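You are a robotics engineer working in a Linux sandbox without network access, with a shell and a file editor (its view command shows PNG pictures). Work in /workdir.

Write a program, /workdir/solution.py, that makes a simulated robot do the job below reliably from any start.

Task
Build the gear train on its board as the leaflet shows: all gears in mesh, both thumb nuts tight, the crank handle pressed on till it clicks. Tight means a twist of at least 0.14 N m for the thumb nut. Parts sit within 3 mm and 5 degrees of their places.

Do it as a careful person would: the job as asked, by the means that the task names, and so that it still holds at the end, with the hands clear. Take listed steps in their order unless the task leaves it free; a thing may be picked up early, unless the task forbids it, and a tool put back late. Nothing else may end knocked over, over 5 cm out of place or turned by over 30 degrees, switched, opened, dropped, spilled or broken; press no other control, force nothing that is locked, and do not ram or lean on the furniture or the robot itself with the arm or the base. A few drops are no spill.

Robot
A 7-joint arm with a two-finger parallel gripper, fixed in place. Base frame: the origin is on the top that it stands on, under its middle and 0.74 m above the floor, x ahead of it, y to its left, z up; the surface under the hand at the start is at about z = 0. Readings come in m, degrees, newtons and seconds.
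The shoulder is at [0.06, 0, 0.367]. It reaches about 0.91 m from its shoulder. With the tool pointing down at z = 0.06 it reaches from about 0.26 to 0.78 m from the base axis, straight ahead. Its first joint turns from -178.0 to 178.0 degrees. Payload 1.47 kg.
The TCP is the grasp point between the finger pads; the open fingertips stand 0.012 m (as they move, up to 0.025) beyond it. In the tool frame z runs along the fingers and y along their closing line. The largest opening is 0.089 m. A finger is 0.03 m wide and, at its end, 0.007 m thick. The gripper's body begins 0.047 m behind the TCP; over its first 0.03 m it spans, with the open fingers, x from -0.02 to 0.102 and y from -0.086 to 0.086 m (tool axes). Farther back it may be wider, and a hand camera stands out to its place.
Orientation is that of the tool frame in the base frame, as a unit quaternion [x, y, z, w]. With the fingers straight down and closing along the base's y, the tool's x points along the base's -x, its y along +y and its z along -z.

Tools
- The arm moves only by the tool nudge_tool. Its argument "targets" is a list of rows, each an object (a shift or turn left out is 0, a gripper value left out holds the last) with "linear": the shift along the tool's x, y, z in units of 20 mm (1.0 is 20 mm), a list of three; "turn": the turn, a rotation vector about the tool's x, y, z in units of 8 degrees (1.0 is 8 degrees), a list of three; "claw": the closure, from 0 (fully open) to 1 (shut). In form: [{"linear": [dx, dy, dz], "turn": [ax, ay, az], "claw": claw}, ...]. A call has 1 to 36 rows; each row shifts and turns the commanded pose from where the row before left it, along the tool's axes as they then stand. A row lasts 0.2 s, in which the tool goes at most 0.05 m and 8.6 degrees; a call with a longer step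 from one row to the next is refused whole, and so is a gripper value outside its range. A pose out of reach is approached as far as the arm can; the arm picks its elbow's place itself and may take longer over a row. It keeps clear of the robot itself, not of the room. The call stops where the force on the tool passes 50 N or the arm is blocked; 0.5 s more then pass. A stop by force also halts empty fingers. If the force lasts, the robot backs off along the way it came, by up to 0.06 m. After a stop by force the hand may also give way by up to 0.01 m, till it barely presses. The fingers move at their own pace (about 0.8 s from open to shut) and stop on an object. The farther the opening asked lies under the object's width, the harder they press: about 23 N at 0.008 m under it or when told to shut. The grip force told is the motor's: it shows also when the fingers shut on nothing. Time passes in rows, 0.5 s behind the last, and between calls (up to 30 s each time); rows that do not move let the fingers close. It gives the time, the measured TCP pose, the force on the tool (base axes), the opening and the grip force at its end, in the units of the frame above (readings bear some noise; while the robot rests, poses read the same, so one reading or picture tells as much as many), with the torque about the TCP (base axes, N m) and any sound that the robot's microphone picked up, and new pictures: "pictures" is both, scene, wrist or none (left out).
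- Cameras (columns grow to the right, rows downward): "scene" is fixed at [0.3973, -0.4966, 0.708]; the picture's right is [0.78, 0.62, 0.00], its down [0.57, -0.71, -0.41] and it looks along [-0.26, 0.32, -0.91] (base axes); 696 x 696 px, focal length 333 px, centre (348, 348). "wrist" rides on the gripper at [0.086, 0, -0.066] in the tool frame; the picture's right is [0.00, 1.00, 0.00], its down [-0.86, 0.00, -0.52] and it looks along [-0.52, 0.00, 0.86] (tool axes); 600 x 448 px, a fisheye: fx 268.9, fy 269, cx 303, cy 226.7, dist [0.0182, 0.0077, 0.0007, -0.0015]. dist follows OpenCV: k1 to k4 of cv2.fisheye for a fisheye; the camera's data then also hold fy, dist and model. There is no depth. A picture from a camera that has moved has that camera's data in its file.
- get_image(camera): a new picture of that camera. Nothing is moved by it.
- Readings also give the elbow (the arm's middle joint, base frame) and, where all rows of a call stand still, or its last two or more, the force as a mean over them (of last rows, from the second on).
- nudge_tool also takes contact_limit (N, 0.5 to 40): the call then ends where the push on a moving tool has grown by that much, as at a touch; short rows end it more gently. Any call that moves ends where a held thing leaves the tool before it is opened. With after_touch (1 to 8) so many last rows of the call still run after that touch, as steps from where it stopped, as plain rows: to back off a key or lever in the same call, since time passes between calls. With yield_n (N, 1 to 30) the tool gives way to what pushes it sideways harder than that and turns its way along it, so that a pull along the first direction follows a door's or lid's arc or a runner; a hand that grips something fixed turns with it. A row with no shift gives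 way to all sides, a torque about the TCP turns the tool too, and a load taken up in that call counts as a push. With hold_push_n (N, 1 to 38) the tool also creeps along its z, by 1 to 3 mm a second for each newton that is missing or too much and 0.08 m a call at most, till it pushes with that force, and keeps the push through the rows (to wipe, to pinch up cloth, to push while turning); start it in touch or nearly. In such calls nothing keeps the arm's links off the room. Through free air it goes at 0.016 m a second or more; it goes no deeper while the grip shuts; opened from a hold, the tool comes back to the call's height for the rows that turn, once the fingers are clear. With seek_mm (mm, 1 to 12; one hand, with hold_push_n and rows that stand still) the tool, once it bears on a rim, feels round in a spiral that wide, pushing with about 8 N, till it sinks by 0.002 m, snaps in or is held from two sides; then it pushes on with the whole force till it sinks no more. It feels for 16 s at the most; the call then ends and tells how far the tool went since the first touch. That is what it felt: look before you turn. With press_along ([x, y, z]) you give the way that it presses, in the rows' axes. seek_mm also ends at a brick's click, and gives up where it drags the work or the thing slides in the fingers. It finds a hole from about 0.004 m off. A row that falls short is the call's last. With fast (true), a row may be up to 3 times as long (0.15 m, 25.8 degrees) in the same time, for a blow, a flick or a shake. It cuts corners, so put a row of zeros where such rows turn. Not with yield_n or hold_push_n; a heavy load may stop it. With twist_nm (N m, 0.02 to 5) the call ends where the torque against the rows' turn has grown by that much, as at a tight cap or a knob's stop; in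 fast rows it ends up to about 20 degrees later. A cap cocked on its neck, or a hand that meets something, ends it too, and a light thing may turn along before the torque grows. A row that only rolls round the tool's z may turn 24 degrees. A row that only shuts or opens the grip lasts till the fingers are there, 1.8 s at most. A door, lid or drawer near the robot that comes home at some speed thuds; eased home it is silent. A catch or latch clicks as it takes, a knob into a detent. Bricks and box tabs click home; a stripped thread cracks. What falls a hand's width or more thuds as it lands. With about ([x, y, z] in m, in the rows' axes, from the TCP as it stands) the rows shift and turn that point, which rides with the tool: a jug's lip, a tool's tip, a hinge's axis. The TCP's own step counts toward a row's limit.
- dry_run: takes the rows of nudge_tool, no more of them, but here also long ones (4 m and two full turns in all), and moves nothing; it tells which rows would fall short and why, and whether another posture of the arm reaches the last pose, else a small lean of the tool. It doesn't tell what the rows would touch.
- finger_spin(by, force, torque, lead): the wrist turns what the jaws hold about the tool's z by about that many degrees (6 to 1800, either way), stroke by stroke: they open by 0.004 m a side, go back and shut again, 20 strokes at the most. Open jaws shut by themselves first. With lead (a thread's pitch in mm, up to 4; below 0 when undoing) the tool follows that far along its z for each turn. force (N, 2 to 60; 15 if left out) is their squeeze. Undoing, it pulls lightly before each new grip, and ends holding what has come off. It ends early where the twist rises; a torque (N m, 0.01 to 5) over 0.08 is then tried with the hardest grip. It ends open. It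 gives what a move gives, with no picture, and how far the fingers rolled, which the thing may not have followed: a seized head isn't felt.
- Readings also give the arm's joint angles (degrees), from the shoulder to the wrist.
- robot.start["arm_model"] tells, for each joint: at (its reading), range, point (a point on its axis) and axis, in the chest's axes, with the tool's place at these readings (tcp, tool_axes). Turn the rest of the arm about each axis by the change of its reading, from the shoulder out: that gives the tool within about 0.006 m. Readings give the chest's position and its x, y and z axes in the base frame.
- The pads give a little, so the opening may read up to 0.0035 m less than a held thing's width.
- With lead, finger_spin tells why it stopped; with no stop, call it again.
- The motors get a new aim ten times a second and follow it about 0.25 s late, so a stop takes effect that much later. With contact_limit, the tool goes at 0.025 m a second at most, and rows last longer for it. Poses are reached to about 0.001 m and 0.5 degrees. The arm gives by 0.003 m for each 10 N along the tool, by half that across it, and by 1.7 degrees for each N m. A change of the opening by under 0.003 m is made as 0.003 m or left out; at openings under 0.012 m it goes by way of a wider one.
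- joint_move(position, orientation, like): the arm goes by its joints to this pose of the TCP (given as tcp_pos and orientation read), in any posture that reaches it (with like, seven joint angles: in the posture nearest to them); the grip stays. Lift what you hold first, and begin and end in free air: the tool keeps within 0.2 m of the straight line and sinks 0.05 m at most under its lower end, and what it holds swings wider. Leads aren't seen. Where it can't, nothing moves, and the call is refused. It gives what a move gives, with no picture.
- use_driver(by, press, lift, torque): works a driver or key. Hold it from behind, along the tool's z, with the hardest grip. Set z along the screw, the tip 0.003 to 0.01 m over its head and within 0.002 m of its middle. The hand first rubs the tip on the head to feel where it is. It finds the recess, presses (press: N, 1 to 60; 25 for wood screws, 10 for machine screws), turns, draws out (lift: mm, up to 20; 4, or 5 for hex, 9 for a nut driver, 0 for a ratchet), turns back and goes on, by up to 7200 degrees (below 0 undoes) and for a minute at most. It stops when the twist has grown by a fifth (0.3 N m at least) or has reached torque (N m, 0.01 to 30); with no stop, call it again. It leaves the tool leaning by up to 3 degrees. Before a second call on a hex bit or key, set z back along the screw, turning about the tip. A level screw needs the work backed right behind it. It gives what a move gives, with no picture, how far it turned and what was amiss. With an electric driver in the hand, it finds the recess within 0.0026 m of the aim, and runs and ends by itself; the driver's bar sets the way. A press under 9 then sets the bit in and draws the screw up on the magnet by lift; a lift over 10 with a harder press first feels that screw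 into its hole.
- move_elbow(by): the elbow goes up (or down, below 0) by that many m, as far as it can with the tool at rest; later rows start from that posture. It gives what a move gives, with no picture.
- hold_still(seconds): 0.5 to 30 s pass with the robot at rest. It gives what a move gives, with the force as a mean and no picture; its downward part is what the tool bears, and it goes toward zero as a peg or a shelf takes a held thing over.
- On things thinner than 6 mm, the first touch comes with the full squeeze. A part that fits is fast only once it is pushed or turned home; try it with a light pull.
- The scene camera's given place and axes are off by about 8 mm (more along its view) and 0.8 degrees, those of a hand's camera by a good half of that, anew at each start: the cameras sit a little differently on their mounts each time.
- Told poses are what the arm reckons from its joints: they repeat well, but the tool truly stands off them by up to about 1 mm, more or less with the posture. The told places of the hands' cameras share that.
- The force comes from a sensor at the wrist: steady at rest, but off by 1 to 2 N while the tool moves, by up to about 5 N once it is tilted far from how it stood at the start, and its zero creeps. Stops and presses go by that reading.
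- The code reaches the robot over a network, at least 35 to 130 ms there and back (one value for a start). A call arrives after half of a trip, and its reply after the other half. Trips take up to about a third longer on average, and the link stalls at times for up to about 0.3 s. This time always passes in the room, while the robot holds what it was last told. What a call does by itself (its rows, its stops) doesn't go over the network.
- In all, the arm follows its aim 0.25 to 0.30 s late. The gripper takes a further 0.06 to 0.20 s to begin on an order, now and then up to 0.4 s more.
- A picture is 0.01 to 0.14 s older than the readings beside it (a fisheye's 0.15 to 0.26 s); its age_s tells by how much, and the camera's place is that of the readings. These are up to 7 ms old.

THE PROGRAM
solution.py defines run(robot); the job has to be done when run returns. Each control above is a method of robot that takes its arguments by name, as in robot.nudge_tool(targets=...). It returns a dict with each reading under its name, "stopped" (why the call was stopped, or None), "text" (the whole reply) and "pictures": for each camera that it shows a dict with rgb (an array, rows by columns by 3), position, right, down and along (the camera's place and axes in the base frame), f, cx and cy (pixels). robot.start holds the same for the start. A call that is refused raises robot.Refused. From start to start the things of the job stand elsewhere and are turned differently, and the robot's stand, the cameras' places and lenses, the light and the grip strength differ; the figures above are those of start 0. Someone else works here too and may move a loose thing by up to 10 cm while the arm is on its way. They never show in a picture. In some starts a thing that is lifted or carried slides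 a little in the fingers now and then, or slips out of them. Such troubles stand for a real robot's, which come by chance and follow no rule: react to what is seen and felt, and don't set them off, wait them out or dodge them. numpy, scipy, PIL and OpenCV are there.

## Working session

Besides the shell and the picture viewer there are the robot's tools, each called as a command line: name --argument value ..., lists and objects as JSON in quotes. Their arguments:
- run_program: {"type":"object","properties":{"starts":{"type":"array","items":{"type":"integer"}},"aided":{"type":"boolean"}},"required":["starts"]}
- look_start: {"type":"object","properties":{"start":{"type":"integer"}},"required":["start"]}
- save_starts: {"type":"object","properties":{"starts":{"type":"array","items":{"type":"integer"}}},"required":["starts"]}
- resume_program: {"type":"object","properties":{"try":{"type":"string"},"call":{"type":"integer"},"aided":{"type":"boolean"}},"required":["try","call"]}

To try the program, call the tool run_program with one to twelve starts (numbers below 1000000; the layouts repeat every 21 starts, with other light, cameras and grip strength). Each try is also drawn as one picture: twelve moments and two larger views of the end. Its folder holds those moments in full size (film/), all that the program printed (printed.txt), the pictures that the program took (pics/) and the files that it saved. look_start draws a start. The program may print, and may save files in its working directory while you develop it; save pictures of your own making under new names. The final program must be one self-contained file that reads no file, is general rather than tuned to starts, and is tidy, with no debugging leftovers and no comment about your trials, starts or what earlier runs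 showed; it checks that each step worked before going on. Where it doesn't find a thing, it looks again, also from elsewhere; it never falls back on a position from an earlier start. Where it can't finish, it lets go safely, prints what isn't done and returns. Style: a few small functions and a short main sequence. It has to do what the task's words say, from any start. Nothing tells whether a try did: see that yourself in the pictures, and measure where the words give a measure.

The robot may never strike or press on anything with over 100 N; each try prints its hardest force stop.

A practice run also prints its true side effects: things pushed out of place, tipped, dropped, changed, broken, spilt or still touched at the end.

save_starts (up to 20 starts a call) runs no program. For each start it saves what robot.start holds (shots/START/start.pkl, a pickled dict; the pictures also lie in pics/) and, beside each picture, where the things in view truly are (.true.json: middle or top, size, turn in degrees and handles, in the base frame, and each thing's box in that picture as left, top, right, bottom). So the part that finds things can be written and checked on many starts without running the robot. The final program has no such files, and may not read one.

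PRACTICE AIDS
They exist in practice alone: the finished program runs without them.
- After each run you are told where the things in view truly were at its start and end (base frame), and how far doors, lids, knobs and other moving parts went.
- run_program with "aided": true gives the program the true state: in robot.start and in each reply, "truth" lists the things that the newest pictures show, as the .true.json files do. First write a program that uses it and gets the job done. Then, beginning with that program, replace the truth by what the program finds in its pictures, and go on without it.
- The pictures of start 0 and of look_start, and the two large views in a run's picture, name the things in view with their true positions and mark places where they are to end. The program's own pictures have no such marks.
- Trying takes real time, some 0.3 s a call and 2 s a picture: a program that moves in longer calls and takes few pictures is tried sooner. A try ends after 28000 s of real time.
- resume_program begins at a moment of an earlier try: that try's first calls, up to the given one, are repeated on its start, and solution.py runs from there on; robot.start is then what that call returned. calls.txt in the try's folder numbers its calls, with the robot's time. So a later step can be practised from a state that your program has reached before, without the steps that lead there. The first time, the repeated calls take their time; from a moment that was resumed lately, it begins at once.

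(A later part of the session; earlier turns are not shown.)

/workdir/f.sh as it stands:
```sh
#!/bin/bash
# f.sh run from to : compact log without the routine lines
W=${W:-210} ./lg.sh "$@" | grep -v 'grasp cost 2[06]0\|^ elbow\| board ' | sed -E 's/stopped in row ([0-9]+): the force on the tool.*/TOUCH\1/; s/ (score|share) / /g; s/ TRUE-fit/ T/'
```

```bash
cd /workdir && sed -n 900,1260p solution.py
```

```text
    scene.bare[scene.cells(plan.points[plan.seen & (plan.family == 0)])] = True
    found = detect(scene, plan)
    for part in found:
        part.score -= norm(part.middle - plan.eye) / 2000 + 0.2 * scene.remote(part)
    parts = found + [part for part in scene.loose if not plan.vacant(part)]
    scene.loose = []
    for part in sorted(parts, key=lambda part: -part.score):
        if all(norm(part.middle - other.middle) > other.kind.shape.width / 2 + 8
               or (part.kind is not other.kind and part.score > max(other.score - 0.1, 0.5)) for other in scene.loose):
            scene.loose.append(part)
    return found


def survey(arm, scene, kind=None):
    """Looks the table over, from where the hand is; with a kind, only till one is seen.  Tells whether one is."""
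    grid = scene.heights()
    spots = apply(scene.board, [(x, y, 0) for x in range(-570, 601, 90) for y in range(-300, 331, 90)])
    spots = spots[(grid[scene.cells(spots)] < 60) & (spots[:, 0] > -40) & (norm(spots - SHOULDER, axis=1) < 920)]
    while not any(part.kind is kind and part.score > 0.45 for part in scene.loose):
        if len(spots) == 0:
            return False
        nearest = norm(spots - arm.pose[:3, 3], axis=1).argmin()
        aim = (spots[nearest] + spots[norm(spots - spots[nearest], axis=1) < 200].mean(0)) / 2
        view, spots = view_of(arm, scene, aim, 270), np.delete(spots, nearest, 0)
        if view:
            observe(scene, view)
            around = spots[:, None] + np.insert(disc(55)[::6], 2, 0, axis=1)
            spots = spots[~(view.shows(around).all(1) & (norm(spots - view.pose[:3, 3], axis=1) < 330))]
    return True


def find_leaflet(scene):
    """Fits the leaflet's footprint to the place behind the board where no bare table was seen."""
    x, y = np.meshgrid(np.arange(-224, 225, 2.0), np.arange(-14, 160, 2.0))
    outside = np.float32(np.maximum(abs(x) - 210, -y) > 0)
    inside = np.float32(np.maximum(abs(x) - 210, -y) > -14) - outside
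    x, y = np.meshgrid(np.arange(-334, 335, 2.0), np.arange(-114, 200, 2.0))
    results = []
    for frame in (scene.board @ shift(0, 222) @ turn(z=yaw) for yaw in range(-20, 21)):
        bare = np.float32(scene.bare[scene.cells(apply(frame, np.c_[x.ravel(), y.ravel(), 0 * x.ravel()]))])
        score = cv2.matchTemplate(bare.reshape(x.shape), outside / outside.sum() - inside / inside.sum(), cv2.TM_CCORR)
        _, most, _, (column, row) = cv2.minMaxLoc(score)
        results.append((most, frame @ shift(2 * column - 110, 2 * row - 100)))
    score, pose = best(results)
    if score > 0.4:
        scene.leaflets = [pose]


def look_over(arm):
    """Finds the board, the loose parts and the leaflet."""
    board, views = find_board(arm)
    scene = Scene(board, wood_tint(board, views))
    for view in views:
        observe(scene, view)
    survey(arm, scene)
    find_leaflet(scene)
    return scene


# ---------------------------------------------------------------- measuring

def refine(views, shape, base, tail, spread, reaches=(6, 4, 3, 2, 1.5), give=0.25):
    """Moves base so that the shape at base @ tail fits the pictures; gives the share that fits and the new base.

    Blur and chamfers change how large a thing looks, so the fit may swell the shape by about give."""
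    def model(x):
        swell = shift(*shape.middle) @ np.diag([1 + (x[6] - 0.08) / shape.radius] * 3 + [1]) @ shift(*-shape.middle)
        return [(view, view.pose, base @ motion(x) @ tail @ swell, shape.edges) for view in views]

    x, share = fit(model, [*spread, give], reaches)
    return share, base @ motion(x)


def best(results):
    return max(results, key=lambda result: result[0])


def measure(view, part, slack, rise, turned=60):
    """Fits a resting part to a picture; it may be off by slack sideways, by rise in height, and turned."""
    def merit(result):
        if not shape.crown:
            return result[0]
        return result[0] + refine([view], shape.crown, result[1], tail, [0.2, 0.2, 0.1, 0, 0, 0], [1.5, 1.5])[0] / 2

    shape, tail, period = part.kind.shape, part.rest.pose, part.rest.period
    share, frame = refine([view], shape, part.frame, tail, [slack, slack, rise, 0, 0, 8 * (period > 60)])
    spread = [slack / 6, slack / 6, rise / 4, 0, 0, 3 * (period > 15)]
    if period == 60:
        frame = max((refine([view], shape, frame @ turn(z=yaw), tail, spread, [2, 1.5])
                     for yaw in range(1 - turned // 2, turned // 2, 4)), key=merit)[1]
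    share, part.frame = refine([view], shape, frame, tail, spread, [2, 1.5])
    return share


def level_fits(views, kind, pose, floors, slack):
    """Fits a part in each way that it could rest flat on one of the floors, within slack of a pose's height."""
    middle = apply(pose, kind.shape.middle)
    ray = middle - np.mean([view.pose[:3, 3] for view in views], 0)
    for floor, (lying, rest) in itertools.product(floors, enumerate(kind.rests)):
        for yaw in range(0, rest.period, 30 if rest.period > 60 else 60):
            part = Part(kind, shift(z=floor) @ turn(z=heading(pose) + yaw), lying, 0.6)
            rise = part.middle[2] - middle[2]
            part.frame = shift(*(middle + ray * rise / ray[2] - part.middle)) @ part.frame
            if abs(rise) < slack and part.capsized == (tilt(pose) > 120):
                yield np.mean([measure(view, part, 2, 0) for view in views]), part


def board_in(view, scene):
    """The small move that takes the board to where this picture shows it."""
    x, share = fit(lambda x: [(view, view.pose, scene.board @ motion(x), board_edges)],
                   [1, 1, 0.5, 0, 0, 0.2], [4, 3, 2, 1.5])
    return scene.board @ motion(x) @ inv(scene.board) if share > 0.25 else np.eye(4)


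def hole_shows(view, handle, height):
    """Whether the handle's end at that height has a dark middle."""
    rings = [np.insert(disc(radius), 2, height, axis=1) for radius in (0.5, 1.5, 2.5, 5.5)]
    light = view.sample(view.project(apply(handle.pose, rings)))[..., :2].mean(-1)
    middle, rim = light[:3].min(), np.percentile(light[3], 30)
    return middle < 0.8 * rim


def orient(arm, scene, handle):
    """Turns the frame of a lying handle so that its foot has the hole; tells whether a standing one is upside down."""
    if not handle.lying:
        view = arm.look()
        return measure(view, handle, 1, 0.5) > 0.3 and hole_shows(view, handle, HANDLE.top)
    for _ in range(2):
        view = view_of(arm, scene, handle.middle, 170, heading(handle.frame), 25)
        if view and measure(view, handle, 1, 0.5) > 0.3 and apply(inv(handle.frame), view.pose[:3, 3])[0] > 70:
            handle.frame = handle.frame @ turn(z=0 if hole_shows(view, handle, 0) else 180)
            return False
        handle.frame = handle.frame @ turn(z=180)
    raise Trouble("the ends of the handle cannot be seen")


def locate(arm, scene, kind):
    """Finds a loose part of a kind and measures it from close by."""
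    lost, hopeful = None, True
    for attempt in range(6):
        hopeful = hopeful and survey(arm, scene, kind)
        guess = max((part for part in scene.loose if part.kind is kind), default=None,
                    key=lambda part: min(part.score, 0.5) - polar(part.frame)[0] / 1e4)
        if guess is None:
            break
        side = polar(guess.frame)[1] + 110 * wrap(attempt, 3) if attempt else None
        view = view_of(arm, scene, guess.middle, 170, side)
        for part in observe(scene, view) if view else ():
            if part.kind is kind and norm(part.middle - guess.middle) < 30:
                floor, share = part.frame[2, 3], measure(view, part, 3, 0.2)
                if share < 0.55:
                    share, other = best([(share, part), *level_fits([view], kind, part.pose, [floor], 20)])
                    scene.loose, part = [other if each is part else each for each in scene.loose], other
                if share > (0.63 if scene.remote(part) else 0.35):
                    return part
        for part in scene.loose:
            if part.kind is kind and norm(part.middle - guess.middle) < 30:
                part.score, lost = part.score - 0.15, lost if scene.remote(part) else part
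        scene.loose = [part for part in scene.loose if part.score > 0.25]
    scene.fallen = lost or Part(kind, scene.shaft(np.random.randint(5)))  # to be searched for in every attitude
    raise Trouble(f"no {kind.name} was found")


# ---------------------------------------------------------------- finding a part that has fallen

class Clues:
    """What a picture says about a missing part: votes are 1 where it may be seen, -1 where it cannot be."""

    def __init__(self, scene, view, kind):
        view.pose = inv(board_in(view, scene)) @ view.pose
        self.view, plan, family = view, Plan(scene, view), family_of(kind.colour)
        like, face = plan.family == family, plan.mask(FACE, scene.board)
        hidden = ~plan.seen | plan.mask(PLATE, np.eye(4), 2) | plan.mask(LEAFLET, scene.leaflets[0])
        covered = plan.mask(FITTINGS, scene.board, 2)
        if family == family_of("grey") and (face & like & ~hidden).any():  # the board is a bluer grey than the parts
            blueness = cv2.GaussianBlur(plan.tints[..., 1] - plan.tints[..., 0], (0, 0), 1)
            covered |= plan.mask(BOARD, scene.board, 2) & ~face
            like &= ~covered & (~face | (blueness < np.median(blueness[face & like & ~hidden]) - 0.06))
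        for part in scene.built + scene.loose:
            mask = plan.mask(part.kind.shape, part.pose, 2)
            hidden, covered = hidden | (mask & (family_of(part.kind.colour) == family)), covered | mask
        like = np.uint8(like & ~hidden)
        for operation, size in ((cv2.MORPH_OPEN, 3), (cv2.MORPH_CLOSE, 7), (cv2.MORPH_OPEN, 6)):
            like = cv2.morphologyEx(like, operation, np.ones((size, size)))
        self.plan, self.votes = plan, np.float32(np.where(like, 1, np.where(hidden, 0, np.where(covered, -0.2, -1))))

    def around(self, points, size):
        """The mean vote round where each point would be seen."""
        return self.plan.sample(cv2.blur(self.votes, (size, size)), points)

    def of(self, shape, pose):
        """The sum of the votes for a shape at a pose, and their number."""
        votes = self.votes[self.plan.mask(shape, pose)]
        return votes.sum(), len(votes)


def likely_places(clues, kind, near):
    """The middles of the places at which all pictures show something like the part; the best first."""
    x, y, z = np.meshgrid(*[np.arange(-200, 201, 4.0)] * 2, np.arange(5, 115, 4.0))
    points = np.stack([x + near[0], y + near[1], z], -1).reshape(101, -1, 3)
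    votes = np.mean([clue.around(points, int(kind.shape.width * 0.7)) for clue in clues], 0)
    while votes.max() > 0.25:
        peak = points[np.unravel_index(votes.argmax(), votes.shape)]
        close = norm(points - peak, axis=-1) < 1.5 * kind.shape.radius + 10
        yield points[close & (votes > 0.7 * votes.max())].mean(0)
        votes[close] = 0


def fit_outline(clues, kind, place):
    """The pose near a place at which a part's outline gets most votes, by random steps from many starts."""
    shape, dice = kind.shape, np.random.default_rng(0)

    def rated(centre):
        pose = centre @ shift(*-shape.middle)
        return (sum(clue.of(shape, pose)[0] for clue in clues) if tilt(pose) < 110 else -np.inf), centre

    def improved(result, steps, size):
        for scale in np.geomspace(size, size / 3, steps):
            move = dice.normal(0, scale, 6) * np.repeat(dice.permutation([0, 1]) * [1, 90 / shape.radius], 3)
            result = best([result, rated(shift(*move[:3]) @ result[1] @ turn(*move[3:]))])
        return result

    results = [rated(shift(*place) @ turn(z=yaw) @ turn(x=lean) @ turn(z=spin))
               for yaw, lean, spin in dice.uniform(0, [360, 100, 360], (200, 3))]
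    for count, steps, size in ((16, 40, 4), (4, 150, 2)):
        results = [improved(result, steps, size) for result in sorted(results, key=lambda result: -result[0])[:count]]
    pose = best(results)[1] @ shift(*-shape.middle)
    votes, count = np.sum([clue.of(shape, pose) for clue in clues], 0)
    return votes / max(count, 1), pose


def right_side(views, gear, pose):
    """A gear's outline does not tell which side is up; its crown does, by showing."""
    shares = [max(refine([view], gear.crown, pose @ turn(z=yaw), np.eye(4), [2, 2, 1, 0, 0, 4], (5, 3, 2, 1.5))[0]
                  for yaw in range(0, 60, 8)) for view in views]
    return pose if np.mean(shares) > 0.22 else pose @ shift(z=5) @ turn(x=180) @ shift(z=-5)


def resting(scene, views, kind, pose):
    """The part at about a pose: flat on what is under it, unless the edges in the pictures show that it leans."""
    shape, middle, period = kind.shape, shift(*kind.shape.middle), kind.rests[0].period
    if kind.name.endswith("gear"):
        pose = right_side(views, shape, pose)
    floors = {0, BOARD_TOP, *scene.heights()[scene.cells(apply(pose, shape.rims[:, :3]))]}
    results = list(level_fits(views, kind, pose, floors, 7))
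    share, centre = best([refine(views, shape, pose @ middle @ turn(z=yaw), inv(middle), [2, 2, 2, 4, 4, 4])
                          for yaw in range(0, 60 if period == 60 else 1, 4)])
    pose = centre @ inv(middle) if share > 0.35 else pose
    leaning = [Part(kind, pose @ turn(z=spin) @ inv(rest.pose), lying, 0.6) for lying, rest in enumerate(kind.rests)
               for spin in range(0, 360 if period < 180 and 50 < tilt(rest.pose) < 120 else 1, 3)]
    return best(results + [(max(share - 0.1, 0.45), min(leaning, key=lambda part: tilt(part.frame)))])[1]


def search(arm, scene, kind, near):
    """Looks from three sides for a part that may have come to rest anyhow; gives None where it is not seen."""
    views = [view_of(arm, scene, [*near[:2], 30], 220, polar(shift(*near))[1] + side, 10) for side in (100, 0, -100)]
    clues = [Clues(scene, view, kind) for view in views if view]
    places = itertools.islice(likely_places(clues, kind, near), 3) if len(clues) > 1 else []
    share, pose = best([(0, None)] + [fit_outline(clues, kind, place) for place in places])
    return resting(scene, [clue.view for clue in clues], kind, pose) if share > 0.4 else None


# ---------------------------------------------------------------- choosing grasps

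PLAY = 11  # the fingers pass a part this much wider than they hold it
LEANS = sorted(range(-65, 50, 5), key=abs)
# The tool's pose at the pick and where it goes in from, the width held, and the part's pose in the tool's frame.
Grasp = collections.namedtuple("Grasp", "tool entry width inside")


def hold_pose(hold, yaw, lean):
    """The tool's pose in the frame that the part rests in."""
    aside = np.clip(lean / 2.5, -9, 9)
    edge = hold.floor + (17 - abs(aside)) * np.sin(np.radians(abs(lean)))
    return shift(hold.x, 0, edge) @ downward(yaw, lean) @ shift(-aside, 0, hold.deeper - fingertip(hold.width))


class Planner:
    """Rates poses of the hand by their room and by the arm's posture."""

    def __init__(self, scene):
        self.scene, self.grid, self.known = scene, scene.heights(), {}
        self.robot = np.where(np.isin(self.grid, [top for _, _, top in PLATE.solids]), self.grid, -99)

    def short(self, tool, width, margin=2, tuck=0.0):
        """How much higher than the pose the hand has to stay."""
        return max(0.4 - self.scene.gap(self.grid, tool, hand_points(round(width + PLAY), margin), tuck), 0)

    @staticmethod
    def key(tool, width):
        return *np.round(tool[:3, 3] / 2), *np.round(tool[:3, :2].ravel() * 30), width

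    def cost(self, tool, width, hover, drop=0.0):
        """The cost of coming down to a pose by hover, and letting go at most drop above it."""
        key = self.key(tool, width)
            short = self.short(tool, width) if tool[2, 2] < -0.4 else np.inf
            (distance, azimuth), wide = polar(tool), hand_points(round(width + PLAY), 17)
            self.known[key] = np.inf if short > drop else (
                short + sum(cost for margin, cost in ((5, 20), (10, 6)) if self.short(tool, width, margin) > short + 2)
                + max(strain(self.scene, self.grid, shift(z=up) @ tool) for up in (short, hover)) / 2
                + 40 * (distance < 330 and self.scene.gap(self.robot, tool, wide) < 15)
                + abs(wrap(heading(tool) - azimuth)) / 15)

    def approach(self, tool, width):
        """The cost of getting to a pose and where to go in from: beside the robot's plate the hand ducks under it."""
        cost = self.cost(tool, width, 40)
        if cost < np.inf or polar(tool)[0] >= 300 or self.short(tool, width, 2, 72):
            return cost, tool
        entry = min((tool @ shift(z=-back) for back in (35, 55, 75)), key=lambda pose: self.cost(pose, width, 40))
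        return 30 + self.cost(entry, width, 40) + strain(self.scene, self.grid, tool), entry

    def goal(self, goals, inside, width, hover, drop):
        """The cheapest of the goals for a held part, with its cost."""
        return min(((self.cost(goal @ inv(inside), width, hover, drop), goal) for goal in goals), key=lambda c: c[0])

    def grasp(self, part, holds, goals, hover, drop, leans=LEANS):
        """The cheapest way to take a part to one of the goals, or None."""
        least, chosen = 260.0, None
        for lean, (rank, hold) in itertools.product(leans, enumerate(holds)):
            for yaw in hold.yaws if abs(lean) + 15 * rank < least else ():
                tool = part.frame @ hold_pose(hold, yaw, lean)
                cost, entry = self.approach(tool, hold.width)
                cost += abs(lean) + 15 * rank
                if cost < least:
                    cost += self.goal(goals, inv(tool) @ part.pose, hold.width, hover, drop)[0]
                    if cost < least:
                        least, chosen = cost, Grasp(tool, entry, hold.width, inv(tool) @ part.pose)
        return chosen


def free_spots(scene, kind, near):
    """Poses on bare table, within easy reach, at which a part could stand."""
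    grid, bare = scene.heights(), cv2.morphologyEx(np.uint8(scene.bare), cv2.MORPH_CLOSE, np.ones((5, 5)))
    spots = np.array([(SHOULDER[0] + r * np.cos(a), r * np.sin(a), 0)
                      for r in range(300, 600, 20) for a in np.radians(np.arange(-90, 91, 3))])
    room, air = (cv2.distanceTransform(np.uint8(free), cv2.DIST_L2, 3)[scene.cells(spots)] * scene.CELL
                 - kind.shape.radius for free in (bare & (grid == 0), grid < 110))
    cost = (norm(spots - near, axis=1) / 4 + abs(norm(spots[:, :2] - SHOULDER[:2], axis=1) - 470) / 2
            + (150 - air).clip(0) + 4 * (65 - room).clip(0) + 1e6 * (room < 15))
    while cost.min() < 1e6:
        spot = spots[cost.argmin()]
        cost[norm(spots - spot, axis=1) < 70] = 1e6
        yield [shift(*spot) @ turn(z=yaw) for yaw in range(0, 360, 15)]


# ---------------------------------------------------------------- handling parts

class Held:
    """A part between the fingers; inside is its pose in the tool's frame."""

    def __init__(self, kind, inside, width):
        self.kind, self.inside, self.width = kind, inside, width

    def gone(self, arm):
        return abs(arm.opening - self.width) > 4.5

    def check(self, arm):
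        if self.gone(arm):
            raise Trouble(f"the {self.kind.name} is not in the fingers")
```

```bash
cd /workdir && sed -n 1260,1700p solution.py
```

```text
            raise Trouble(f"the {self.kind.name} is not in the fingers")

    def carry(self, arm, scene, goal, height, down_to=None):
        """Takes the part to that height over a goal."""
        tool = goal @ inv(self.inside)
        then = [] if down_to is None else between(shift(z=height) @ tool, shift(z=down_to) @ tool)
        travel(arm, scene, shift(z=height) @ tool, None, apply(self.inside, self.kind.shape.rims[::3, :3]), then)
        self.check(arm)

    def measure(self, view):
        """Finds how the part sits in the fingers now; it may have slid or swung between the pads."""
        pads = view.tool @ shift(np.clip(self.inside[0, 3], -6, 6), 0, fingertip(self.width) - 6)
        shape, tail = self.kind.shape, inv(pads) @ view.tool @ self.inside
        share, base = refine([view], shape, pads, tail, [0.7, 0.4, 0.4, 0.5, 0.5, 2], (5, 3, 2, 1.5))
        results = [(share + (0.06 if norm((base - pads)[:3, 3]) < 1.2 else -0.2), base)]
        for swing in (0, -8, 8, -16, 16, -25, 25):
            share, base = refine([view], shape, pads @ turn(y=swing), tail, [1, 0.4, 3, 0.5, 4 if swing else 0.5, 2],
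                                 (10, 7, 5, 3, 2, 1.5), 0.04)
            results.append((share - (0.1 if swing else 0.06), base))
        share, base = best(results)
        if share > 0.2:
            self.inside = inv(view.tool) @ base @ tail


def take(arm, planner, part, holds, goals, hover, drop, leans=LEANS):
    """Picks up a part so that it can go to one of the goals; tells whether the arm has a way to do that."""
    scene, top = planner.scene, np.vstack(part.kind.shape.corners(part.pose))[:, 2].max()
    scene.loose = [other for other in scene.loose if norm(other.middle - part.middle) > 15] + [part]
    for _ in range(40):
        grasp = planner.grasp(part, holds, goals, hover, drop, leans)
        if grasp is None:
            break
        above = shift(*part.frame[:3, 2] * max(top + 32 - grasp.entry[2, 3], 15)) @ grasp.entry
        way = between(above, grasp.entry, 2.5) + between(grasp.entry, grasp.tool, 2.5)
        poses = passage(arm, scene, above, grasp.width + PLAY, then=way[::-6][::-1])
        if poses:
            travel(arm, scene, above, grasp.width + PLAY, poses=poses)
            pick(arm, scene, part, grasp, above, way)
            return True
        planner.known[planner.key(grasp.entry, grasp.width)] = np.inf
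    return False


def pick(arm, scene, part, grasp, above, way):
    """Goes down the way from above, grips the part and lifts it."""
    arm.settle(above)
    slack = arm.goal @ inv(above)
    if not arm.follow([slack @ pose for pose in way], contact_limit=8) and norm((arm.pose - grasp.tool)[:3, 3]) > 2.5:
        scene.barred.append(grasp.entry)
        arm.follow([grasp.entry, above] if arm.pose[2, 3] < grasp.entry[2, 3] else [above])
        raise Trouble(f"something is in the way of the {part.kind.name}")
    arm.grip(0)
    scene.loose.remove(part)
    if arm.opening < 3:
        arm.move(above)
        raise Trouble(f"the {part.kind.name} is no longer where it was")
    inside = inv(arm.pose) @ part.pose
    inside[1, 3] = grasp.inside[1, 3]
    arm.held = Held(part.kind, inside, grasp.width)
    arm.follow(between(arm.goal, grasp.entry, 6) + between(grasp.entry, shift(z=12) @ grasp.entry, 6))
    arm.held.check(arm)


def lower(arm, height, step=1.0):
    """Brings the held part's foot down to a height; gives what is left after a touch."""
    if (arm.pose @ arm.held.inside)[2, 3] > height:
        arm.rise(height - (arm.pose @ arm.held.inside)[2, 3], step, contact_limit=5 + step)
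    left = (arm.pose @ arm.held.inside)[2, 3] - height
    arm.held.check(arm)
    return left


def release(arm, over=0):
    """Lets go and lifts the fingertips clear, to over a height at least."""
    arm.grip(arm.held.width + PLAY)
    arm.held = None
    arm.climb(max(arm.goal[2, 3] + 25, over + 30), 6)


def set_down(arm, scene, frames, lying=False):
    """Puts the held part on the table at the handiest of the frames."""
    held, planner = arm.held, Planner(scene)
    rest = held.kind.rests[lying].pose
    cost, goal = planner.goal([frame @ rest for frame in frames], held.inside, held.width, 40, 20)
    if cost == np.inf:
        raise Trouble(f"the {held.kind.name} cannot be set down there")
    held.carry(arm, scene, goal, 25, 0)
    lower(arm, goal[2, 3] + planner.short(goal @ inv(held.inside), held.width) - 0.3, 1.5)
    release(arm)
    scene.loose.append(Part(held.kind, goal @ inv(rest), lying, 0.9))


def let_go(arm, scene):
    """Frees the hand after a mishap; what it still holds is stood on the table."""
    held = arm.held
    arm.grip(0)
    if arm.opening > min(held.width - 3, 10):  # more than a shaft is between the fingers
        held.width = arm.opening + 1
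        for goals in itertools.islice(free_spots(scene, held.kind, arm.pose[:3, 3]), 6):
            with contextlib.suppress(Trouble):
                return set_down(arm, scene, goals)
            if held.gone(arm):
                break
        else:
            with contextlib.suppress(Trouble):
                lower(arm, 0)
    scene.fallen = Part(held.kind, arm.pose @ held.inside)
    release(arm)


def restand(arm, scene, part, inverted=False):
    """Stands a part upright on a free spot; if it is badly placed for that, it is laid there the right way first."""
    planner, holds = Planner(scene), part.rest.holds
    spots = list(itertools.islice(free_spots(scene, part.kind, part.middle), 3))
    drop = 3 if part.kind.shape.top > 20 else 18
    for frames in [] if inverted else spots:
        if take(arm, planner, part, holds[:2] if part.lying else holds, frames, 40, drop):
            return set_down(arm, scene, frames)
    for frames in spots if part.lying or inverted else []:
        laid = [Part(part.kind, frame, part.lying or True) for frame in frames[::2]]
        laid = [each for each in laid if inverted or planner.grasp(each, holds[:2], frames, 40, drop, (-60, 30))]
        if laid and take(arm, planner, part, holds, [each.pose for each in laid], 40, 8):
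            return set_down(arm, scene, [each.frame for each in laid], laid[0].lying)
    raise Trouble(f"the {part.kind.name} cannot be grasped where it is")


def turn_over(arm, scene, gear):
    """Stands an upside-down gear on its rim, leaning so that it settles upright; one without room is only moved."""
    planner, holds = Planner(scene), gear.rest.holds
    spots = list(itertools.islice(free_spots(scene, gear.kind, gear.middle), 3))
    for frames in spots:
        tipped = [frame @ shift(z=38) @ turn(y=73) @ turn(z=yaw) for frame in frames for yaw in TENTHS]
        if take(arm, planner, gear, holds[:1], tipped, 40, 12, [-60]):
            return set_down(arm, scene, tipped)
    for frames in spots[::-1]:
        if take(arm, planner, gear, holds[1:], [frame @ gear.rest.pose for frame in frames], 40, 8):
            return set_down(arm, scene, frames, True)
    raise Trouble(f"the {gear.kind.name} cannot be grasped where it is")


def retrieve(arm, scene):
    """Finds the part that fell, and sets it on the table unless it has come to rest there the right way up."""
    for _ in range(4):
        scene.loose = [part for part in scene.loose if part is not scene.fallen]
        part = scene.fallen = search(arm, scene, scene.fallen.kind, scene.fallen.middle)
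        if part is None:
            break
        if part.frame[2, 3] < 2 and tilt(part.frame) < 5 and part.plain:
            scene.loose.append(part)
            break
        (turn_over if part.capsized else restand)(arm, scene, part)
        scene.fallen = scene.loose[-1]
    scene.fallen = None


# ---------------------------------------------------------------- building

# A part goes onto a shaft with its foot at a height, turned to about yaw, so that it suits its mate.
Step = collections.namedtuple("Step", "name shaft foot yaw mate", defaults=(0.0, None))
STEPS = (Step("short spacer", 2, 21), Step("medium spacer", 3, 21), Step("long spacer", 4, 21),
         Step("pinion", 0, 21), Step("blue gear", 1, 21, 42, "pinion"), Step("red gear", 2, 32.5, 37, "blue gear"),
         Step("green gear", 3, 44, 15, "red gear"), Step("output gear", 4, 55.5, 0, "green gear"),
         Step("medium spacer", 1, 43), Step("short spacer", 2, 54.5), Step("bridge bar", 2, 66),
         Step("thumb nut", 1, 76.5), Step("thumb nut", 3, 76.5),
         Step("handle", None, 9.8), Step("crank with handle", 0, 68, 180, "pinion"),
         Step("pointer", 4, 67.5, 0, "output gear"))

PLAYS = {"crank with handle": 8, "pointer": 3}  # how far they can be turned into line once they are on
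LEAD, TORQUE = 1.25, 0.2  # the thumb nuts' pitch, and the twist in N m that they are tightened to


def seats(scene, step):
    """The poses that the part may end in, and how far above them it starts to go on."""
    if step.name == "handle":
        return [step.mate.frame @ shift(28, 0, step.foot) @ turn(z=yaw) for yaw in range(0, 360, 15)], 12
    yaw, top = step.yaw, SHAFT_TOPS[1 if step.name == "bridge bar" else step.shaft]
    if step.mate:
        turned = heading(inv(scene.board) @ step.mate.pose)
        if step.name.endswith("gear"):
            yaw += wrap(6 - 0.4 * turned - yaw, 12)
        else:
            yaw, top = yaw + wrap(turned - yaw, 60), 79.5
    return [scene.shaft(step.shaft, step.foot) @ turn(z=yaw + more)
            for more in range(0, 360, KINDS[step.name].rests[0].period)], top - step.foot


def inspect(arm, scene, part, turned=10, least=0.5):
    """Looks at a part on the board, from more sides unless it is seen in its place; gives the part as it was seen."""
    seen = None
    for side in (90, -90, 0):
        view = view_of(arm, scene, part.middle, 170, heading(scene.board) + side, 5)
        if view:
            view.pose = inv(board_in(view, scene)) @ view.pose
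            trials = [Part(part.kind, shift(z=lift) @ part.frame) for lift in (0, 5, 10, 16)]
            fits = [(measure(view, trial, 0.1, 1.5, turned), trial) for trial in trials]
            share, found = best([(0, part)] + [each for each in fits if each[1].frame[2, 3] > part.frame[2, 3] - 2.5])
            seen = found if share > least else seen
            if seen and seen.frame[2, 3] < part.frame[2, 3] + 2.2:
                break
    return seen


def crank_in(view, crank):
    """The small move that takes the loose crank to where this picture shows it."""
    seen = Part(crank.kind, crank.frame)
    share = measure(view, seen, 1.5, 0.2)
    if share < 0.3:
        raise Trouble("the crank is no longer where it was")
    return seen.frame @ inv(crank.frame)


def align(arm, scene, step, goals, depth):
    """Brings the held part just over its shaft by the picture; gives its seat and how low the hand can take it."""
    held, planner, moved = arm.held, Planner(scene), np.inf
    if step.name == "handle":  # the camera has to see the crank
        goals = [goal for goal in goals if abs(wrap(heading(goal @ inv(held.inside)) - heading(step.mate.frame))) > 80]
    for _ in range(4):
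        cost, goal = planner.goal(goals, held.inside, held.width, depth + 12, max(depth - 8, 0))
        tool = goal @ inv(held.inside)
        if cost == np.inf or arm.opening > held.width + 1.0 or (step.name == "thumb nut" and tilt(tool) < 176):
            break
        short = planner.short(tool, held.width)
        if moved < 3:
            arm.settle(shift(z=depth + 2) @ offset @ tool)
            return goal, short
        held.carry(arm, scene, goal, depth + 12, short)
        view, before = arm.look(), held.inside
        held.check(arm)
        held.measure(view)
        offset = crank_in(view, step.mate) if step.name == "handle" else board_in(view, scene)
        moved = max(norm(rotvec(inv(before) @ held.inside)) / 2, norm((before - held.inside)[:3, 3]))
    raise Trouble(f"the {step.name} has slid in the fingers")


def feel(arm, push):
    """Feels round for the hole and pushes the held part down as far as it goes."""
    down = (inv(arm.pose)[:3, :3] @ [0, 0, -1]).tolist()
    arm.follow([arm.goal] * 3, hold_push_n=push, seek_mm=3, press_along=down)
    arm.goal = arm.pose


def enter(arm, scene, step):
    """Starts the held part onto its shaft; gives its seat and how low the hand can take it."""
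    goals, depth = seats(scene, step)
    way = 2.5 if step.name == "thumb nut" else min(depth - 3, 8)
    for attempt in range(3):
        goal, short = align(arm, scene, step, goals, depth)
        height = goal[2, 3] + depth - way
        left = lower(arm, height)
        if left > 1.5 and attempt:
            feel(arm, 4)
            left = (arm.pose @ arm.held.inside)[2, 3] - height
        if left < 1.5:
            return goal, goal[2, 3] + short
        arm.rise(8, 3)
    raise Trouble(f"the {step.name} does not go onto its shaft")


def twist(arm, angle):
    """Turns the held part about its shaft."""
    axis = shift(*(arm.pose @ arm.held.inside)[:3, 3])
    arm.move(axis @ turn(z=angle) @ inv(axis) @ arm.goal)


def slide_down(arm, step, height):
    """Takes the held part down its shaft, turning it to and fro where it catches; tells whether it got there."""
    lower(arm, height + (12 if step.name.endswith(("gear", "bar")) else 4), 2.5)
    for angle in (3, -6, 9, -12, 6):
        if lower(arm, height) < 1.5:
            return True
        if step.name in ("handle", "bridge bar"):
            break
        twist(arm, angle)
    return False


def wind(arm, angle, step):
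    """Turns the tool clockwise; tells whether the twist rose to the tightening torque."""
    arm.follow(between(arm.goal, arm.goal @ turn(z=angle), angle=step), twist_nm=TORQUE)
    return "torque" in str(arm.reply["stopped"])


def tighten(arm, seat):
    """Sets the held nut on its thread and turns it down, a third of a turn at a time; tells whether it got tight."""
    held = arm.held
    lower(arm, (arm.pose @ held.inside)[2, 3] - 4, 0.7)
    (*axis, foot), azimuth = (arm.pose @ held.inside)[:3, 3], polar(arm.pose)[1]
    for stroke in range(30):
        height = max(min(foot + 2, SHAFT_TOPS[1] - 2) - LEAD / 3 * stroke, seat[2, 3]) + 2.5 + fingertip(held.width)
        start = shift(*axis, height) @ downward(azimuth + 60 + wrap(heading(arm.pose) - azimuth, 60))
        arm.grip(held.width + PLAY)
        arm.follow([shift(*(start - arm.goal)[:3, 3]) @ arm.goal, start])  # a small shift needs a row of its own
        arm.grip(0)
        held.check(arm)
        if wind(arm, 120, 8 if stroke < 15 else 2) and wind(arm, 10, 0.5):
            return True
    return False


def take_straight(arm, scene, step, part):
    """Picks up a part so that it can go straight to its place; tells whether there is a way to do that."""
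    goals, depth = seats(scene, step)
    leans = [0] if step.name == "thumb nut" else [lean for lean in LEANS if abs(lean) <= 35]
    return take(arm, Planner(scene), part, part.rest.holds[:1], goals, depth + 12, max(depth - 9, 0), leans)


def fetch(arm, scene, step):
    """Picks up the step's part so that it can be put on; one that lies badly is stood up elsewhere first."""
    for _ in range(5):
        part = locate(arm, scene, KINDS[step.name])
        inverted = step.name == "handle" and orient(arm, scene, part)
        if not (part.lying or inverted) and take_straight(arm, scene, step, part):
            return
        restand(arm, scene, part, inverted)
    raise Trouble(f"the {step.name} cannot be held the right way")


def put_on(arm, scene, step):
    """Takes the held part to its seat; gives the seat, and whether the part was felt to get there."""
    try:
        seat, height = enter(arm, scene, step)
        felt = tighten(arm, seat) if step.name == "thumb nut" else slide_down(arm, step, height)
    except Trouble:  # a part that slips out over its shaft may slide home by itself
        pose = arm.pose @ arm.held.inside
        seat = min(seats(scene, step)[0], key=lambda seat: norm(rotvec(inv(seat) @ pose)))
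        if arm.held.gone(arm) and norm((pose - seat)[:2, 3]) < 20:
            return seat, False
        raise
    if felt and step.name in PLAYS:
        angle = np.clip(wrap(step.yaw - heading(inv(scene.board) @ seat)), -PLAYS[step.name], PLAYS[step.name])
        twist(arm, angle)
        seat = seat @ turn(z=angle)
    return seat, felt


def regrip(arm, scene, nut):
    """Takes hold of a nut that sits on its shaft."""
    width, azimuth = nut.rest.holds[0].width, polar(nut.frame)[1]
    yaw = azimuth + wrap(heading(nut.frame) - azimuth, 60)
    tool = shift(*nut.frame[:3, 3] + [0, 0, 2.5 + fingertip(width)]) @ downward(yaw)
    travel(arm, scene, shift(z=30) @ tool, width + PLAY)
    arm.move(tool, 2.5, contact_limit=8)
    arm.grip(0)
    arm.held = Held(nut.kind, inv(arm.pose) @ nut.pose, width)


def install(arm, scene, step, doubtful):
    """Puts a part on the board and checks it; one that sits too high is put on again, a nut is turned further."""
    mate = next((part for part in scene.built if part.kind.name == step.mate), None)
    if step.name in PLAYS:  # the pinion has turned with the other gears, the output gear hardly
        mate = inspect(arm, scene, mate, 60 if doubtful or step.mate == "pinion" else 10, 0.38)
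        if not mate:
            raise Trouble(f"the {step.mate} is no longer in its place")
    step, nut = step._replace(mate=mate), step.name == "thumb nut"
    fetch(arm, scene, step)
    for attempt in range(3):
        seat, felt = (seat, tighten(arm, seat)) if nut and attempt else put_on(arm, scene, step)
        release(arm, SHAFT_TOPS[step.shaft])
        part = Part(KINDS[step.name], seat)
        scene.built.append(part)
        found = inspect(arm, scene, part, 10 if felt and not nut else 60, 0.38 if felt else 0.5)
        found = found or (felt and step.name not in PLAYS and part)  # what went down a shaft cannot come off
        if found and found.frame[2, 3] < seat[2, 3] + 2.2 and (felt or not nut):
            part.frame = seat @ turn(z=heading(inv(seat) @ found.frame))
            return
        scene.built.remove(part)
        if found and nut:
            regrip(arm, scene, found)
        elif not (found and take_straight(arm, scene, step, found)):
            scene.fallen = found or part
            break
    raise Trouble(f"the {step.name} is not in its place")


def pressing_pose(arm, scene, name):
    """Finds the crank and the pose of the shut fingers just over its pin; without room for that, it is moved."""
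    for _ in range(3):
        crank = locate(arm, scene, KINDS[name])
        top = crank.frame @ shift(28, 0, WINDER.top + 6 + fingertip(0))
        cost, tool = Planner(scene).goal([top @ downward(yaw) for yaw in range(105, 256, 15)], np.eye(4), 17, 30, 0)
        if cost < 25 and not crank.lying:
            return crank, tool
        restand(arm, scene, crank)
    raise Trouble("there is no room round the crank")


def snap_on(arm, scene, step):
    """Sets the handle on the crank's pin, with the table to back the crank, and presses it till it clicks."""
    if not scene.handle_on:
        crank = pressing_pose(arm, scene, "crank")[0]
        step = step._replace(mate=crank)
        fetch(arm, scene, step)
        arm.clicked = False
        slide_down(arm, step, enter(arm, scene, step)[1] + 2)
        release(arm)
        scene.loose = [part for part in scene.loose if part.kind is not crank.kind]
        scene.loose.append(Part(KINDS["crank with handle"], crank.frame, score=0.6))
        scene.handle_on = True
    try:
        tool = pressing_pose(arm, scene, "crank with handle")[1]
    except Trouble:
        scene.handle_on = arm.clicked
        raise
    travel(arm, scene, shift(z=8) @ tool, 0, then=between(tool, shift(z=-10) @ tool))
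    for force in (24, 32, 40):
        if not arm.clicked:
            arm.settle(tool)
            arm.rise(-22, 0.7, contact_limit=force)
            arm.move(tool, 2)
    if not arm.clicked:
        raise Trouble("the handle does not click")


def persist(arm, scene, step):
    """Tries a step till it is done; tells whether it is."""
    for attempt in range(8):
        scene.barred = scene.barred if attempt % 4 else []
        try:
            if scene.fallen:
                retrieve(arm, scene)
            if step.name == "handle":
                snap_on(arm, scene, step)
            else:
                install(arm, scene, step, doubtful=attempt % 2 == 1)
            return True
        except (Trouble, arm.robot.Refused) as trouble:
            print(f"Setback: {trouble}")
            if arm.held:
                let_go(arm, scene)
    return False


def run(robot):
    arm, todo = Arm(robot), list(STEPS)
    with contextlib.suppress(Trouble, robot.Refused):
        scene = look_over(arm)
        while todo and persist(arm, scene, todo[0]):
            todo.pop(0)
        travel(arm, scene, scene.home(), 89)
    print("Not done: " + ", ".join(step.name for step in todo) if todo else "The gear train is built.")
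```

```bash
cd /workdir && cat g.sh; ls runs | tail -15; d=$(ls -d runs/044_start132*); tail -60 $d/log.txt | cut -c1-220
```

```text
#!/bin/bash
W=${W:-250} ./f.sh "$@" | sed 's/would fall short: //; s/the arm would meet the robot.s body/BODY/; s/ reaches the last pose//; s/ degrees//g; s/ about the base axes//; s/ it does with the tool turned by//'
041_start133
042_start120
043_start120
044_start130
044_start132
044_start134
044_start135
044_start136
044_start137
044_start138
044_start139
044_start140
044_start141
044_start142
044_start144
    grasp cost 1 (0, -6, 17)
    gripped t 1248.2 p [ 109.2 -457.5   35.9] e [-0.61 -0.45 -0.97] [ 0.2 -0.2 -0.3] F [-0.5, 0.3, -0.5] T [-0.04, -0.08, -0.01] w 16.8 23.5 q [-65, 35, -16, 128, 27, 21, -14] | mean force: [-0.5, 0.37, -0.45]
    in hand [0.48 0.44 0.39 0.35 0.34 0.36 0.41 0.35] [0.54 0.13 0.15] [-0.    0.18 -0.04] 
      -> x_071_held
    crank 0.82 [-0.02  0.33 -0.03] 
      -> x_072_crank
    lowered to 13.8, left 0.3 t 1260.9 p [401.6 -92.   50.1] e [-0.67 -1.16 -1.54] [-0.3  0.  -0.2] F [-0.1, 0.6, -0.7] T [-0.08, -0.02, 0.0] w 16.8 24.6 q [-17, 20, 1, 151, -2, 9, 2] | 
    lowered to 15.8, left -1.7 t 1260.9 p [401.6 -92.   50.1] e [-0.67 -1.16 -1.54] [-0.3  0.  -0.2] F [-0.1, 0.6, -0.7] T [-0.08, -0.02, 0.0] w 16.8 24.6 q [-17, 20, 1, 151, -2, 9, 2] | 
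    lowered to 11.8, left 0.2 t 1262.1 p [401.6 -92.1  48. ] e [-0.64 -1.07 -1.7 ] [-0.3  0.  -0.2] F [-0.2, 0.4, -0.6] T [-0.05, -0.04, 0.0] w 16.8 24.0 q [-17, 21, 1, 151, -2, 8, 2] | 
  located crank with handle 0 score 0.85 share 0.78 [418.06 -96.78  17.79] 162.88669608311645
      -> x_073_near
    pressing cost 0.23136844855708602
    HEARD 'snap' t 1279.3 p [403.3 -92.1  60.6] e [ 0.12 -0.64  3.96] [-0.1 -0.1 -0. ] F [-1.1, 0.7, 2.6] T [-0.07, -0.04, 0.0] w 0.0 17.7 q [-17, 18, 1, 152, -2, 11, 4] | heard: snap / stopped in row 23: the force on th
    pressed 24 t 1279.3 p [403.3 -92.1  60.6] e [-0.  0.  0.] [ 0.  0. -0.] F [-1.1, 0.7, 2.6] T [-0.07, -0.04, 0.0] w 0.0 17.7 q [-17, 18, 1, 152, -2, 11, 4] | heard: snap / stopped in row 23: the force on the tool chan
STEP crank with handle 0 0 t 1280.5
    board 0.52 [-0.04  0.72  0.8 ]
  inspected pinion share 0.58 [-0.08  0.09  0.54] yaw 79.2 
      -> x_074_seat
  located crank with handle 0 score 0.84 share 0.79 [418.78 -97.    17.77] 163.00440926528623
      -> x_075_near
    grasp cost 48 (10, -2, 25)
    gripped t 1300.9 p [ 430.  -100.9   29.4] e [-0.67  0.34  0.04] [ 0.1  0.1 -0.2] F [-0.1, 0.4, -0.4] T [-0.07, -0.02, -0.01] w 24.4 23.9 q [-15, 28, -1, 151, -4, -9, 5] | mean force: [0.1, 0.34, -0.44]
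  unwind [-15.   25.5  -1.1 151.9  -4.3  -7.2   5.1] False
    in hand [0.69 0.57 0.55 0.58 0.57 0.56 0.4  0.26] [-0.38 -0.77  0.03] [0.17 0.14 0.03] 
      -> x_076_held
    board 0.81 [-0.71  0.75 -0.02]
    lowered to 71.5, left 5.0 t 1317.7 p [260.9 -43.8 106. ] e [0. 0. 0.] [ 0. -0.  0.] F [-1.0, 0.5, 1.0] T [-0.15, -0.07, 0.0] w 24.4 24.0 q [39, -33, -69, 178, -82, 38, 119] | stopped in row 8: the force on the tool c
    in hand [0.72 0.58 0.56 0.59 0.56 0.59 0.38 0.2 ] [-0.37 -0.21 -0.05] [-0.13  0.09 -0.2 ] 
      -> x_077_held
    board 0.84 [-0.79  0.71  0.29]
    lowered to 71.5, left 0.3 t 1328.0 p [260.4 -44.5 101.3] e [-0.39  0.25 -0.79] [-0.3 -0.1 -0.1] F [-0.1, 0.3, -0.7] T [-0.07, -0.03, 0.0] w 24.4 23.6 q [40, -30, -71, 178, -84, 35, 119] | 
    lowered to 72.0, left -0.2 t 1328.0 p [260.4 -44.5 101.3] e [-0.39  0.25 -0.79] [-0.3 -0.1 -0.1] F [-0.1, 0.3, -0.7] T [-0.07, -0.03, 0.0] w 24.4 23.6 q [40, -30, -71, 178, -84, 35, 119] | 
    lowered to 68.0, left -0.0 t 1329.4 p [260.5 -44.2  97.5] e [-0.64  0.05 -0.81] [-0.3 -0.1 -0.1] F [-0.7, 0.7, -0.2] T [-0.11, -0.11, 0.0] w 24.4 24.1 q [42, -29, -74, 177, -86, 33, 121] | 
    elbow [ 38. -65. -59. 173. -54.  73.  31.] [  7. -44. -22. 177. -20.  52.   5.] [ 0.23 -0.49 -0.61]
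    board 0.74 [-0.62  0.28  0.11]
  inspected crank with handle share 0.56 [ 0.04 -0.04  0.8 ] yaw -170.1 
      -> x_078_seat
STEP pointer 4 0 t 1339.1
    elbow [ -2. -11. -51. 156. -22.  36. -34.] [ -2. -11. -51. 156. -22.  36. -34.] [ 0.16 -0.87 -0.5 ]
    board 0.6 [-0.25 -0.52 -0.34]
  inspected output gear share 0.75 [ 0.06 -0.07 -0.39] yaw 61.9 
      -> x_079_seat
    elbow [  9.  17. -29. 147.  31.  14. -23.] [-16.  15.  -8. 149.   8.  12.  -5.] [-0.75 -0.53  0.52]
  located pointer 0 score 0.73 share 0.87 [ 437.   -181.73    4.78] -96.09549989113088
      -> x_080_near
    grasp cost 8 (0, -72, 25)
    gripped t 1361.6 p [ 438.2 -169.5   27.2] e [-0.22  0.43  0.02] [-0.5  0.2  0.3] F [-0.4, 0.2, -0.1] T [-0.03, -0.07, -0.01] w 24.8 24.4 q [-5, 32, -14, 137, 30, 14, 50] | mean force: [-0.46, 0.17, -0.35]
    elbow [ -8.   1. -43. 159.  -1.  20.  37.] [ -8.   1. -43. 159.  -1.  20.  37.] [-0.75  0.28 -0.19]
    in hand [0.79 0.69 0.66 0.63 0.65 0.66 0.35 0.64] [-0.05 -0.62  0.03] [ 0.16 -0.16  0.3 ] 
      -> x_081_held
    board 0.66 [-0.56  0.04 -0.06]
    lowered to 71.5, left -0.2 t 1372.2 p [ 261.1 -253.8   98.6] e [-0.82  0.23  0.06] [-0.4  0.3 -0. ] F [-0.4, 0.8, -0.4] T [-0.11, -0.07, 0.0] w 24.8 24.2 q [-10, 7, -38, 159, 13, 16, 27] | 
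    lowered to 71.5, left -0.2 t 1372.2 p [ 261.1 -253.8   98.6] e [-0.82  0.23  0.06] [-0.4  0.3 -0. ] F [-0.4, 0.8, -0.4] T [-0.11, -0.07, 0.0] w 24.8 24.2 q [-10, 7, -38, 159, 13, 16, 27] | 
    lowered to 67.5, left -0.3 t 1373.6 p [ 260.9 -253.5   94.5] e [-1.13  0.42  0.31] [-0.4  0.3 -0. ] F [-0.7, 0.3, 0.3] T [-0.04, -0.11, -0.01] w 24.8 24.1 q [-11, 8, -37, 158, 16, 15, 25] | 
    elbow [-10.  -9. -44. 154. -17.  36. -40.] [-10.  -9. -44. 154. -17.  36. -40.] [-0.15 -0.67  0.13]
    board 0.66 [-0.29 -0.46 -0.34]
  inspected pointer share 0.87 [0.03 0.04 0.51] yaw -0.4 
      -> x_082_seat
    elbow [-12. -32. -22. 150. -13.  60.  12.] [-24. -30. -11. 151.  -6.  59.   6.] [-0.65 -1.11  0.  ]
The gear train is built.
```

```bash
cd /workdir && d=$(ls -d runs/044_start134*); grep -n -B25 -A8 "barred" $d/log.txt | cut -c1-240 | head -90
```

```text
93-  searched blue gear share 0.83 [410.82 168.92   6.77] tilt 11 
94-    crown [0.37 0.39 0.56]
95-    level [0.5] free 0.45
96-  located blue gear 0 score 0.77 share 0.72 [409.85 165.9   10.98] -12.378606973865633
97-      -> x_039_near
98-    grasp cost 3 (0, 7, 33.3)
99-    gripped t 405.7 p [410.3 166.1  36.2] e [ 0.16  0.12 -0.43] [ 0.  -0.  -0.1] F [0.4, 0.2, 0.5] T [-0.01, 0.05, 0.0] w 33.6 27.0 q [12, 27, 9, 143, -22, 11, 9] | mean force: [0.41, 0.26, 0.26]
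100-    in hand [0.29 0.52 0.47 0.47 0.4  0.16 0.32 0.13] [-0.61 -0.11  4.47] [ 0.07  0.06 -0.21] 
101-      -> x_040_held
102-    board 0.72 [ 0.36  0.07 -0.1 ]
103-    in hand [0.64 0.52 0.48 0.48 0.48 0.48 0.39 0.31] [-0.17  0.3  -0.03] [ 0.03 -0.02 -0.02] 
104-      -> x_041_held
105-    board 0.73 [ 0.33 -0.12 -0.29]
106-    lowered to 81.0, left 0.1 t 423.0 p [ 260.7 -148.8  121.8] e [-0.05  0.44 -0.11] [-0.1  0.2 -0.1] F [0.3, 0.1, -0.4] T [-0.06, 0.03, 0.0] w 33.6 26.8 q [-40, -13, 4, 173, 3, 20, 26] | 
107-    lowered to 33.0, left 0.4 t 427.6 p [ 260.8 -149.3   74.1] e [ 0.44  0.57 -0.55] [-0.1  0.1  0.1] F [-0.2, -2.2, 0.1] T [-0.15, 0.05, 0.01] w 33.6 26.8 q [-40, 4, 3, 172, -2, 5, 29] | 
108-    lowered to 21.0, left -0.4 t 430.9 p [ 260.8 -149.3   61.3] e [ 0.44  0.57 -0.19] [-0.1  0.1 -0.1] F [-1.3, -2.5, 0.6] T [-0.18, 0.08, 0.01] w 33.6 26.5 q [-37, 8, 0, 171, -3, 1, 30] | 
109-    board 0.82 [ 0.33 -0.28 -0.85]
110-  inspected blue gear share 0.67 [-0.01  0.03 -0.75] yaw -19.3 
111-      -> x_042_seat
112-STEP red gear 2 0 t 439.3
113-    elbow [ -1. -10.  22. 172.   8.  32.  -6.] [ -1. -10.  22. 172.   8.  32.  -6.] [-0.3   0.17  0.27]
114-  located red gear 0 score 0.78 share 0.67 [234.4   57.37  10.99] 20.138213539710783
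115-      -> x_043_near
116-    grasp cost 15 (10, -13, 33.3)
117-    gripped t 456.7 p [235.   57.2  38.6] e [0.07 0.4  0.09] [-0.1 -0.1  0.2] F [0.7, 0.5, -0.2] T [-0.1, 0.06, 0.02] w 33.6 26.6 q [5, 12, 7, 174, -10, 4, 18] | mean force: [0.4, 0.63, 0.33]
118:Setback: the way is barred
119-    t 459.1 p [234.9  57.9  53.9] e [0. 0. 0.] [ 0. -0. -0.] F [0.1, 0.5, -0.8] T [-0.07, 0.02, 0.01] w 33.6 26.6 q [-11, 6, 24, 176, -7, 9, 15] | stops so far: 1 / stopped in row 2: the arm was blocked (arm near the robot's body); the 
120-    elbow [ -1.  36.  26. 119. -26.  42.  13.] [  7.  34.  17. 119. -18.  40.   8.] [0.22 0.48 0.68]
121-    lowered to -0.3, left 0.7 t 469.7 p [481.2 187.5  39. ] e [ 0.45  0.46 -0.07] [-0.2 -0.3  0.3] F [0.4, 0.6, -0.4] T [-0.08, 0.05, 0.01] w 33.6 26.5 q [8, 38, 16, 118, -19, 37, 9] | stops so far: 1
122-STEP red gear 2 1 t 472.6
123-  located red gear 0 score 0.78 share 0.68 [480.32 186.27  10.98] -15.452778055950436
124-      -> x_044_near
125-    grasp cost 6 (0, -24, 33.3)
126-    gripped t 487.9 p [480.8 186.   35.8] e [0.39 0.33 0.36] [0.1 0.2 0. ] F [0.4, 0.4, 0.3] T [-0.1, 0.07, 0.0] w 33.6 26.6 q [14, 34, 8, 129, -14, 18, 35] | mean force: [0.35, 0.43, 0.23] / stops so far: 1
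```

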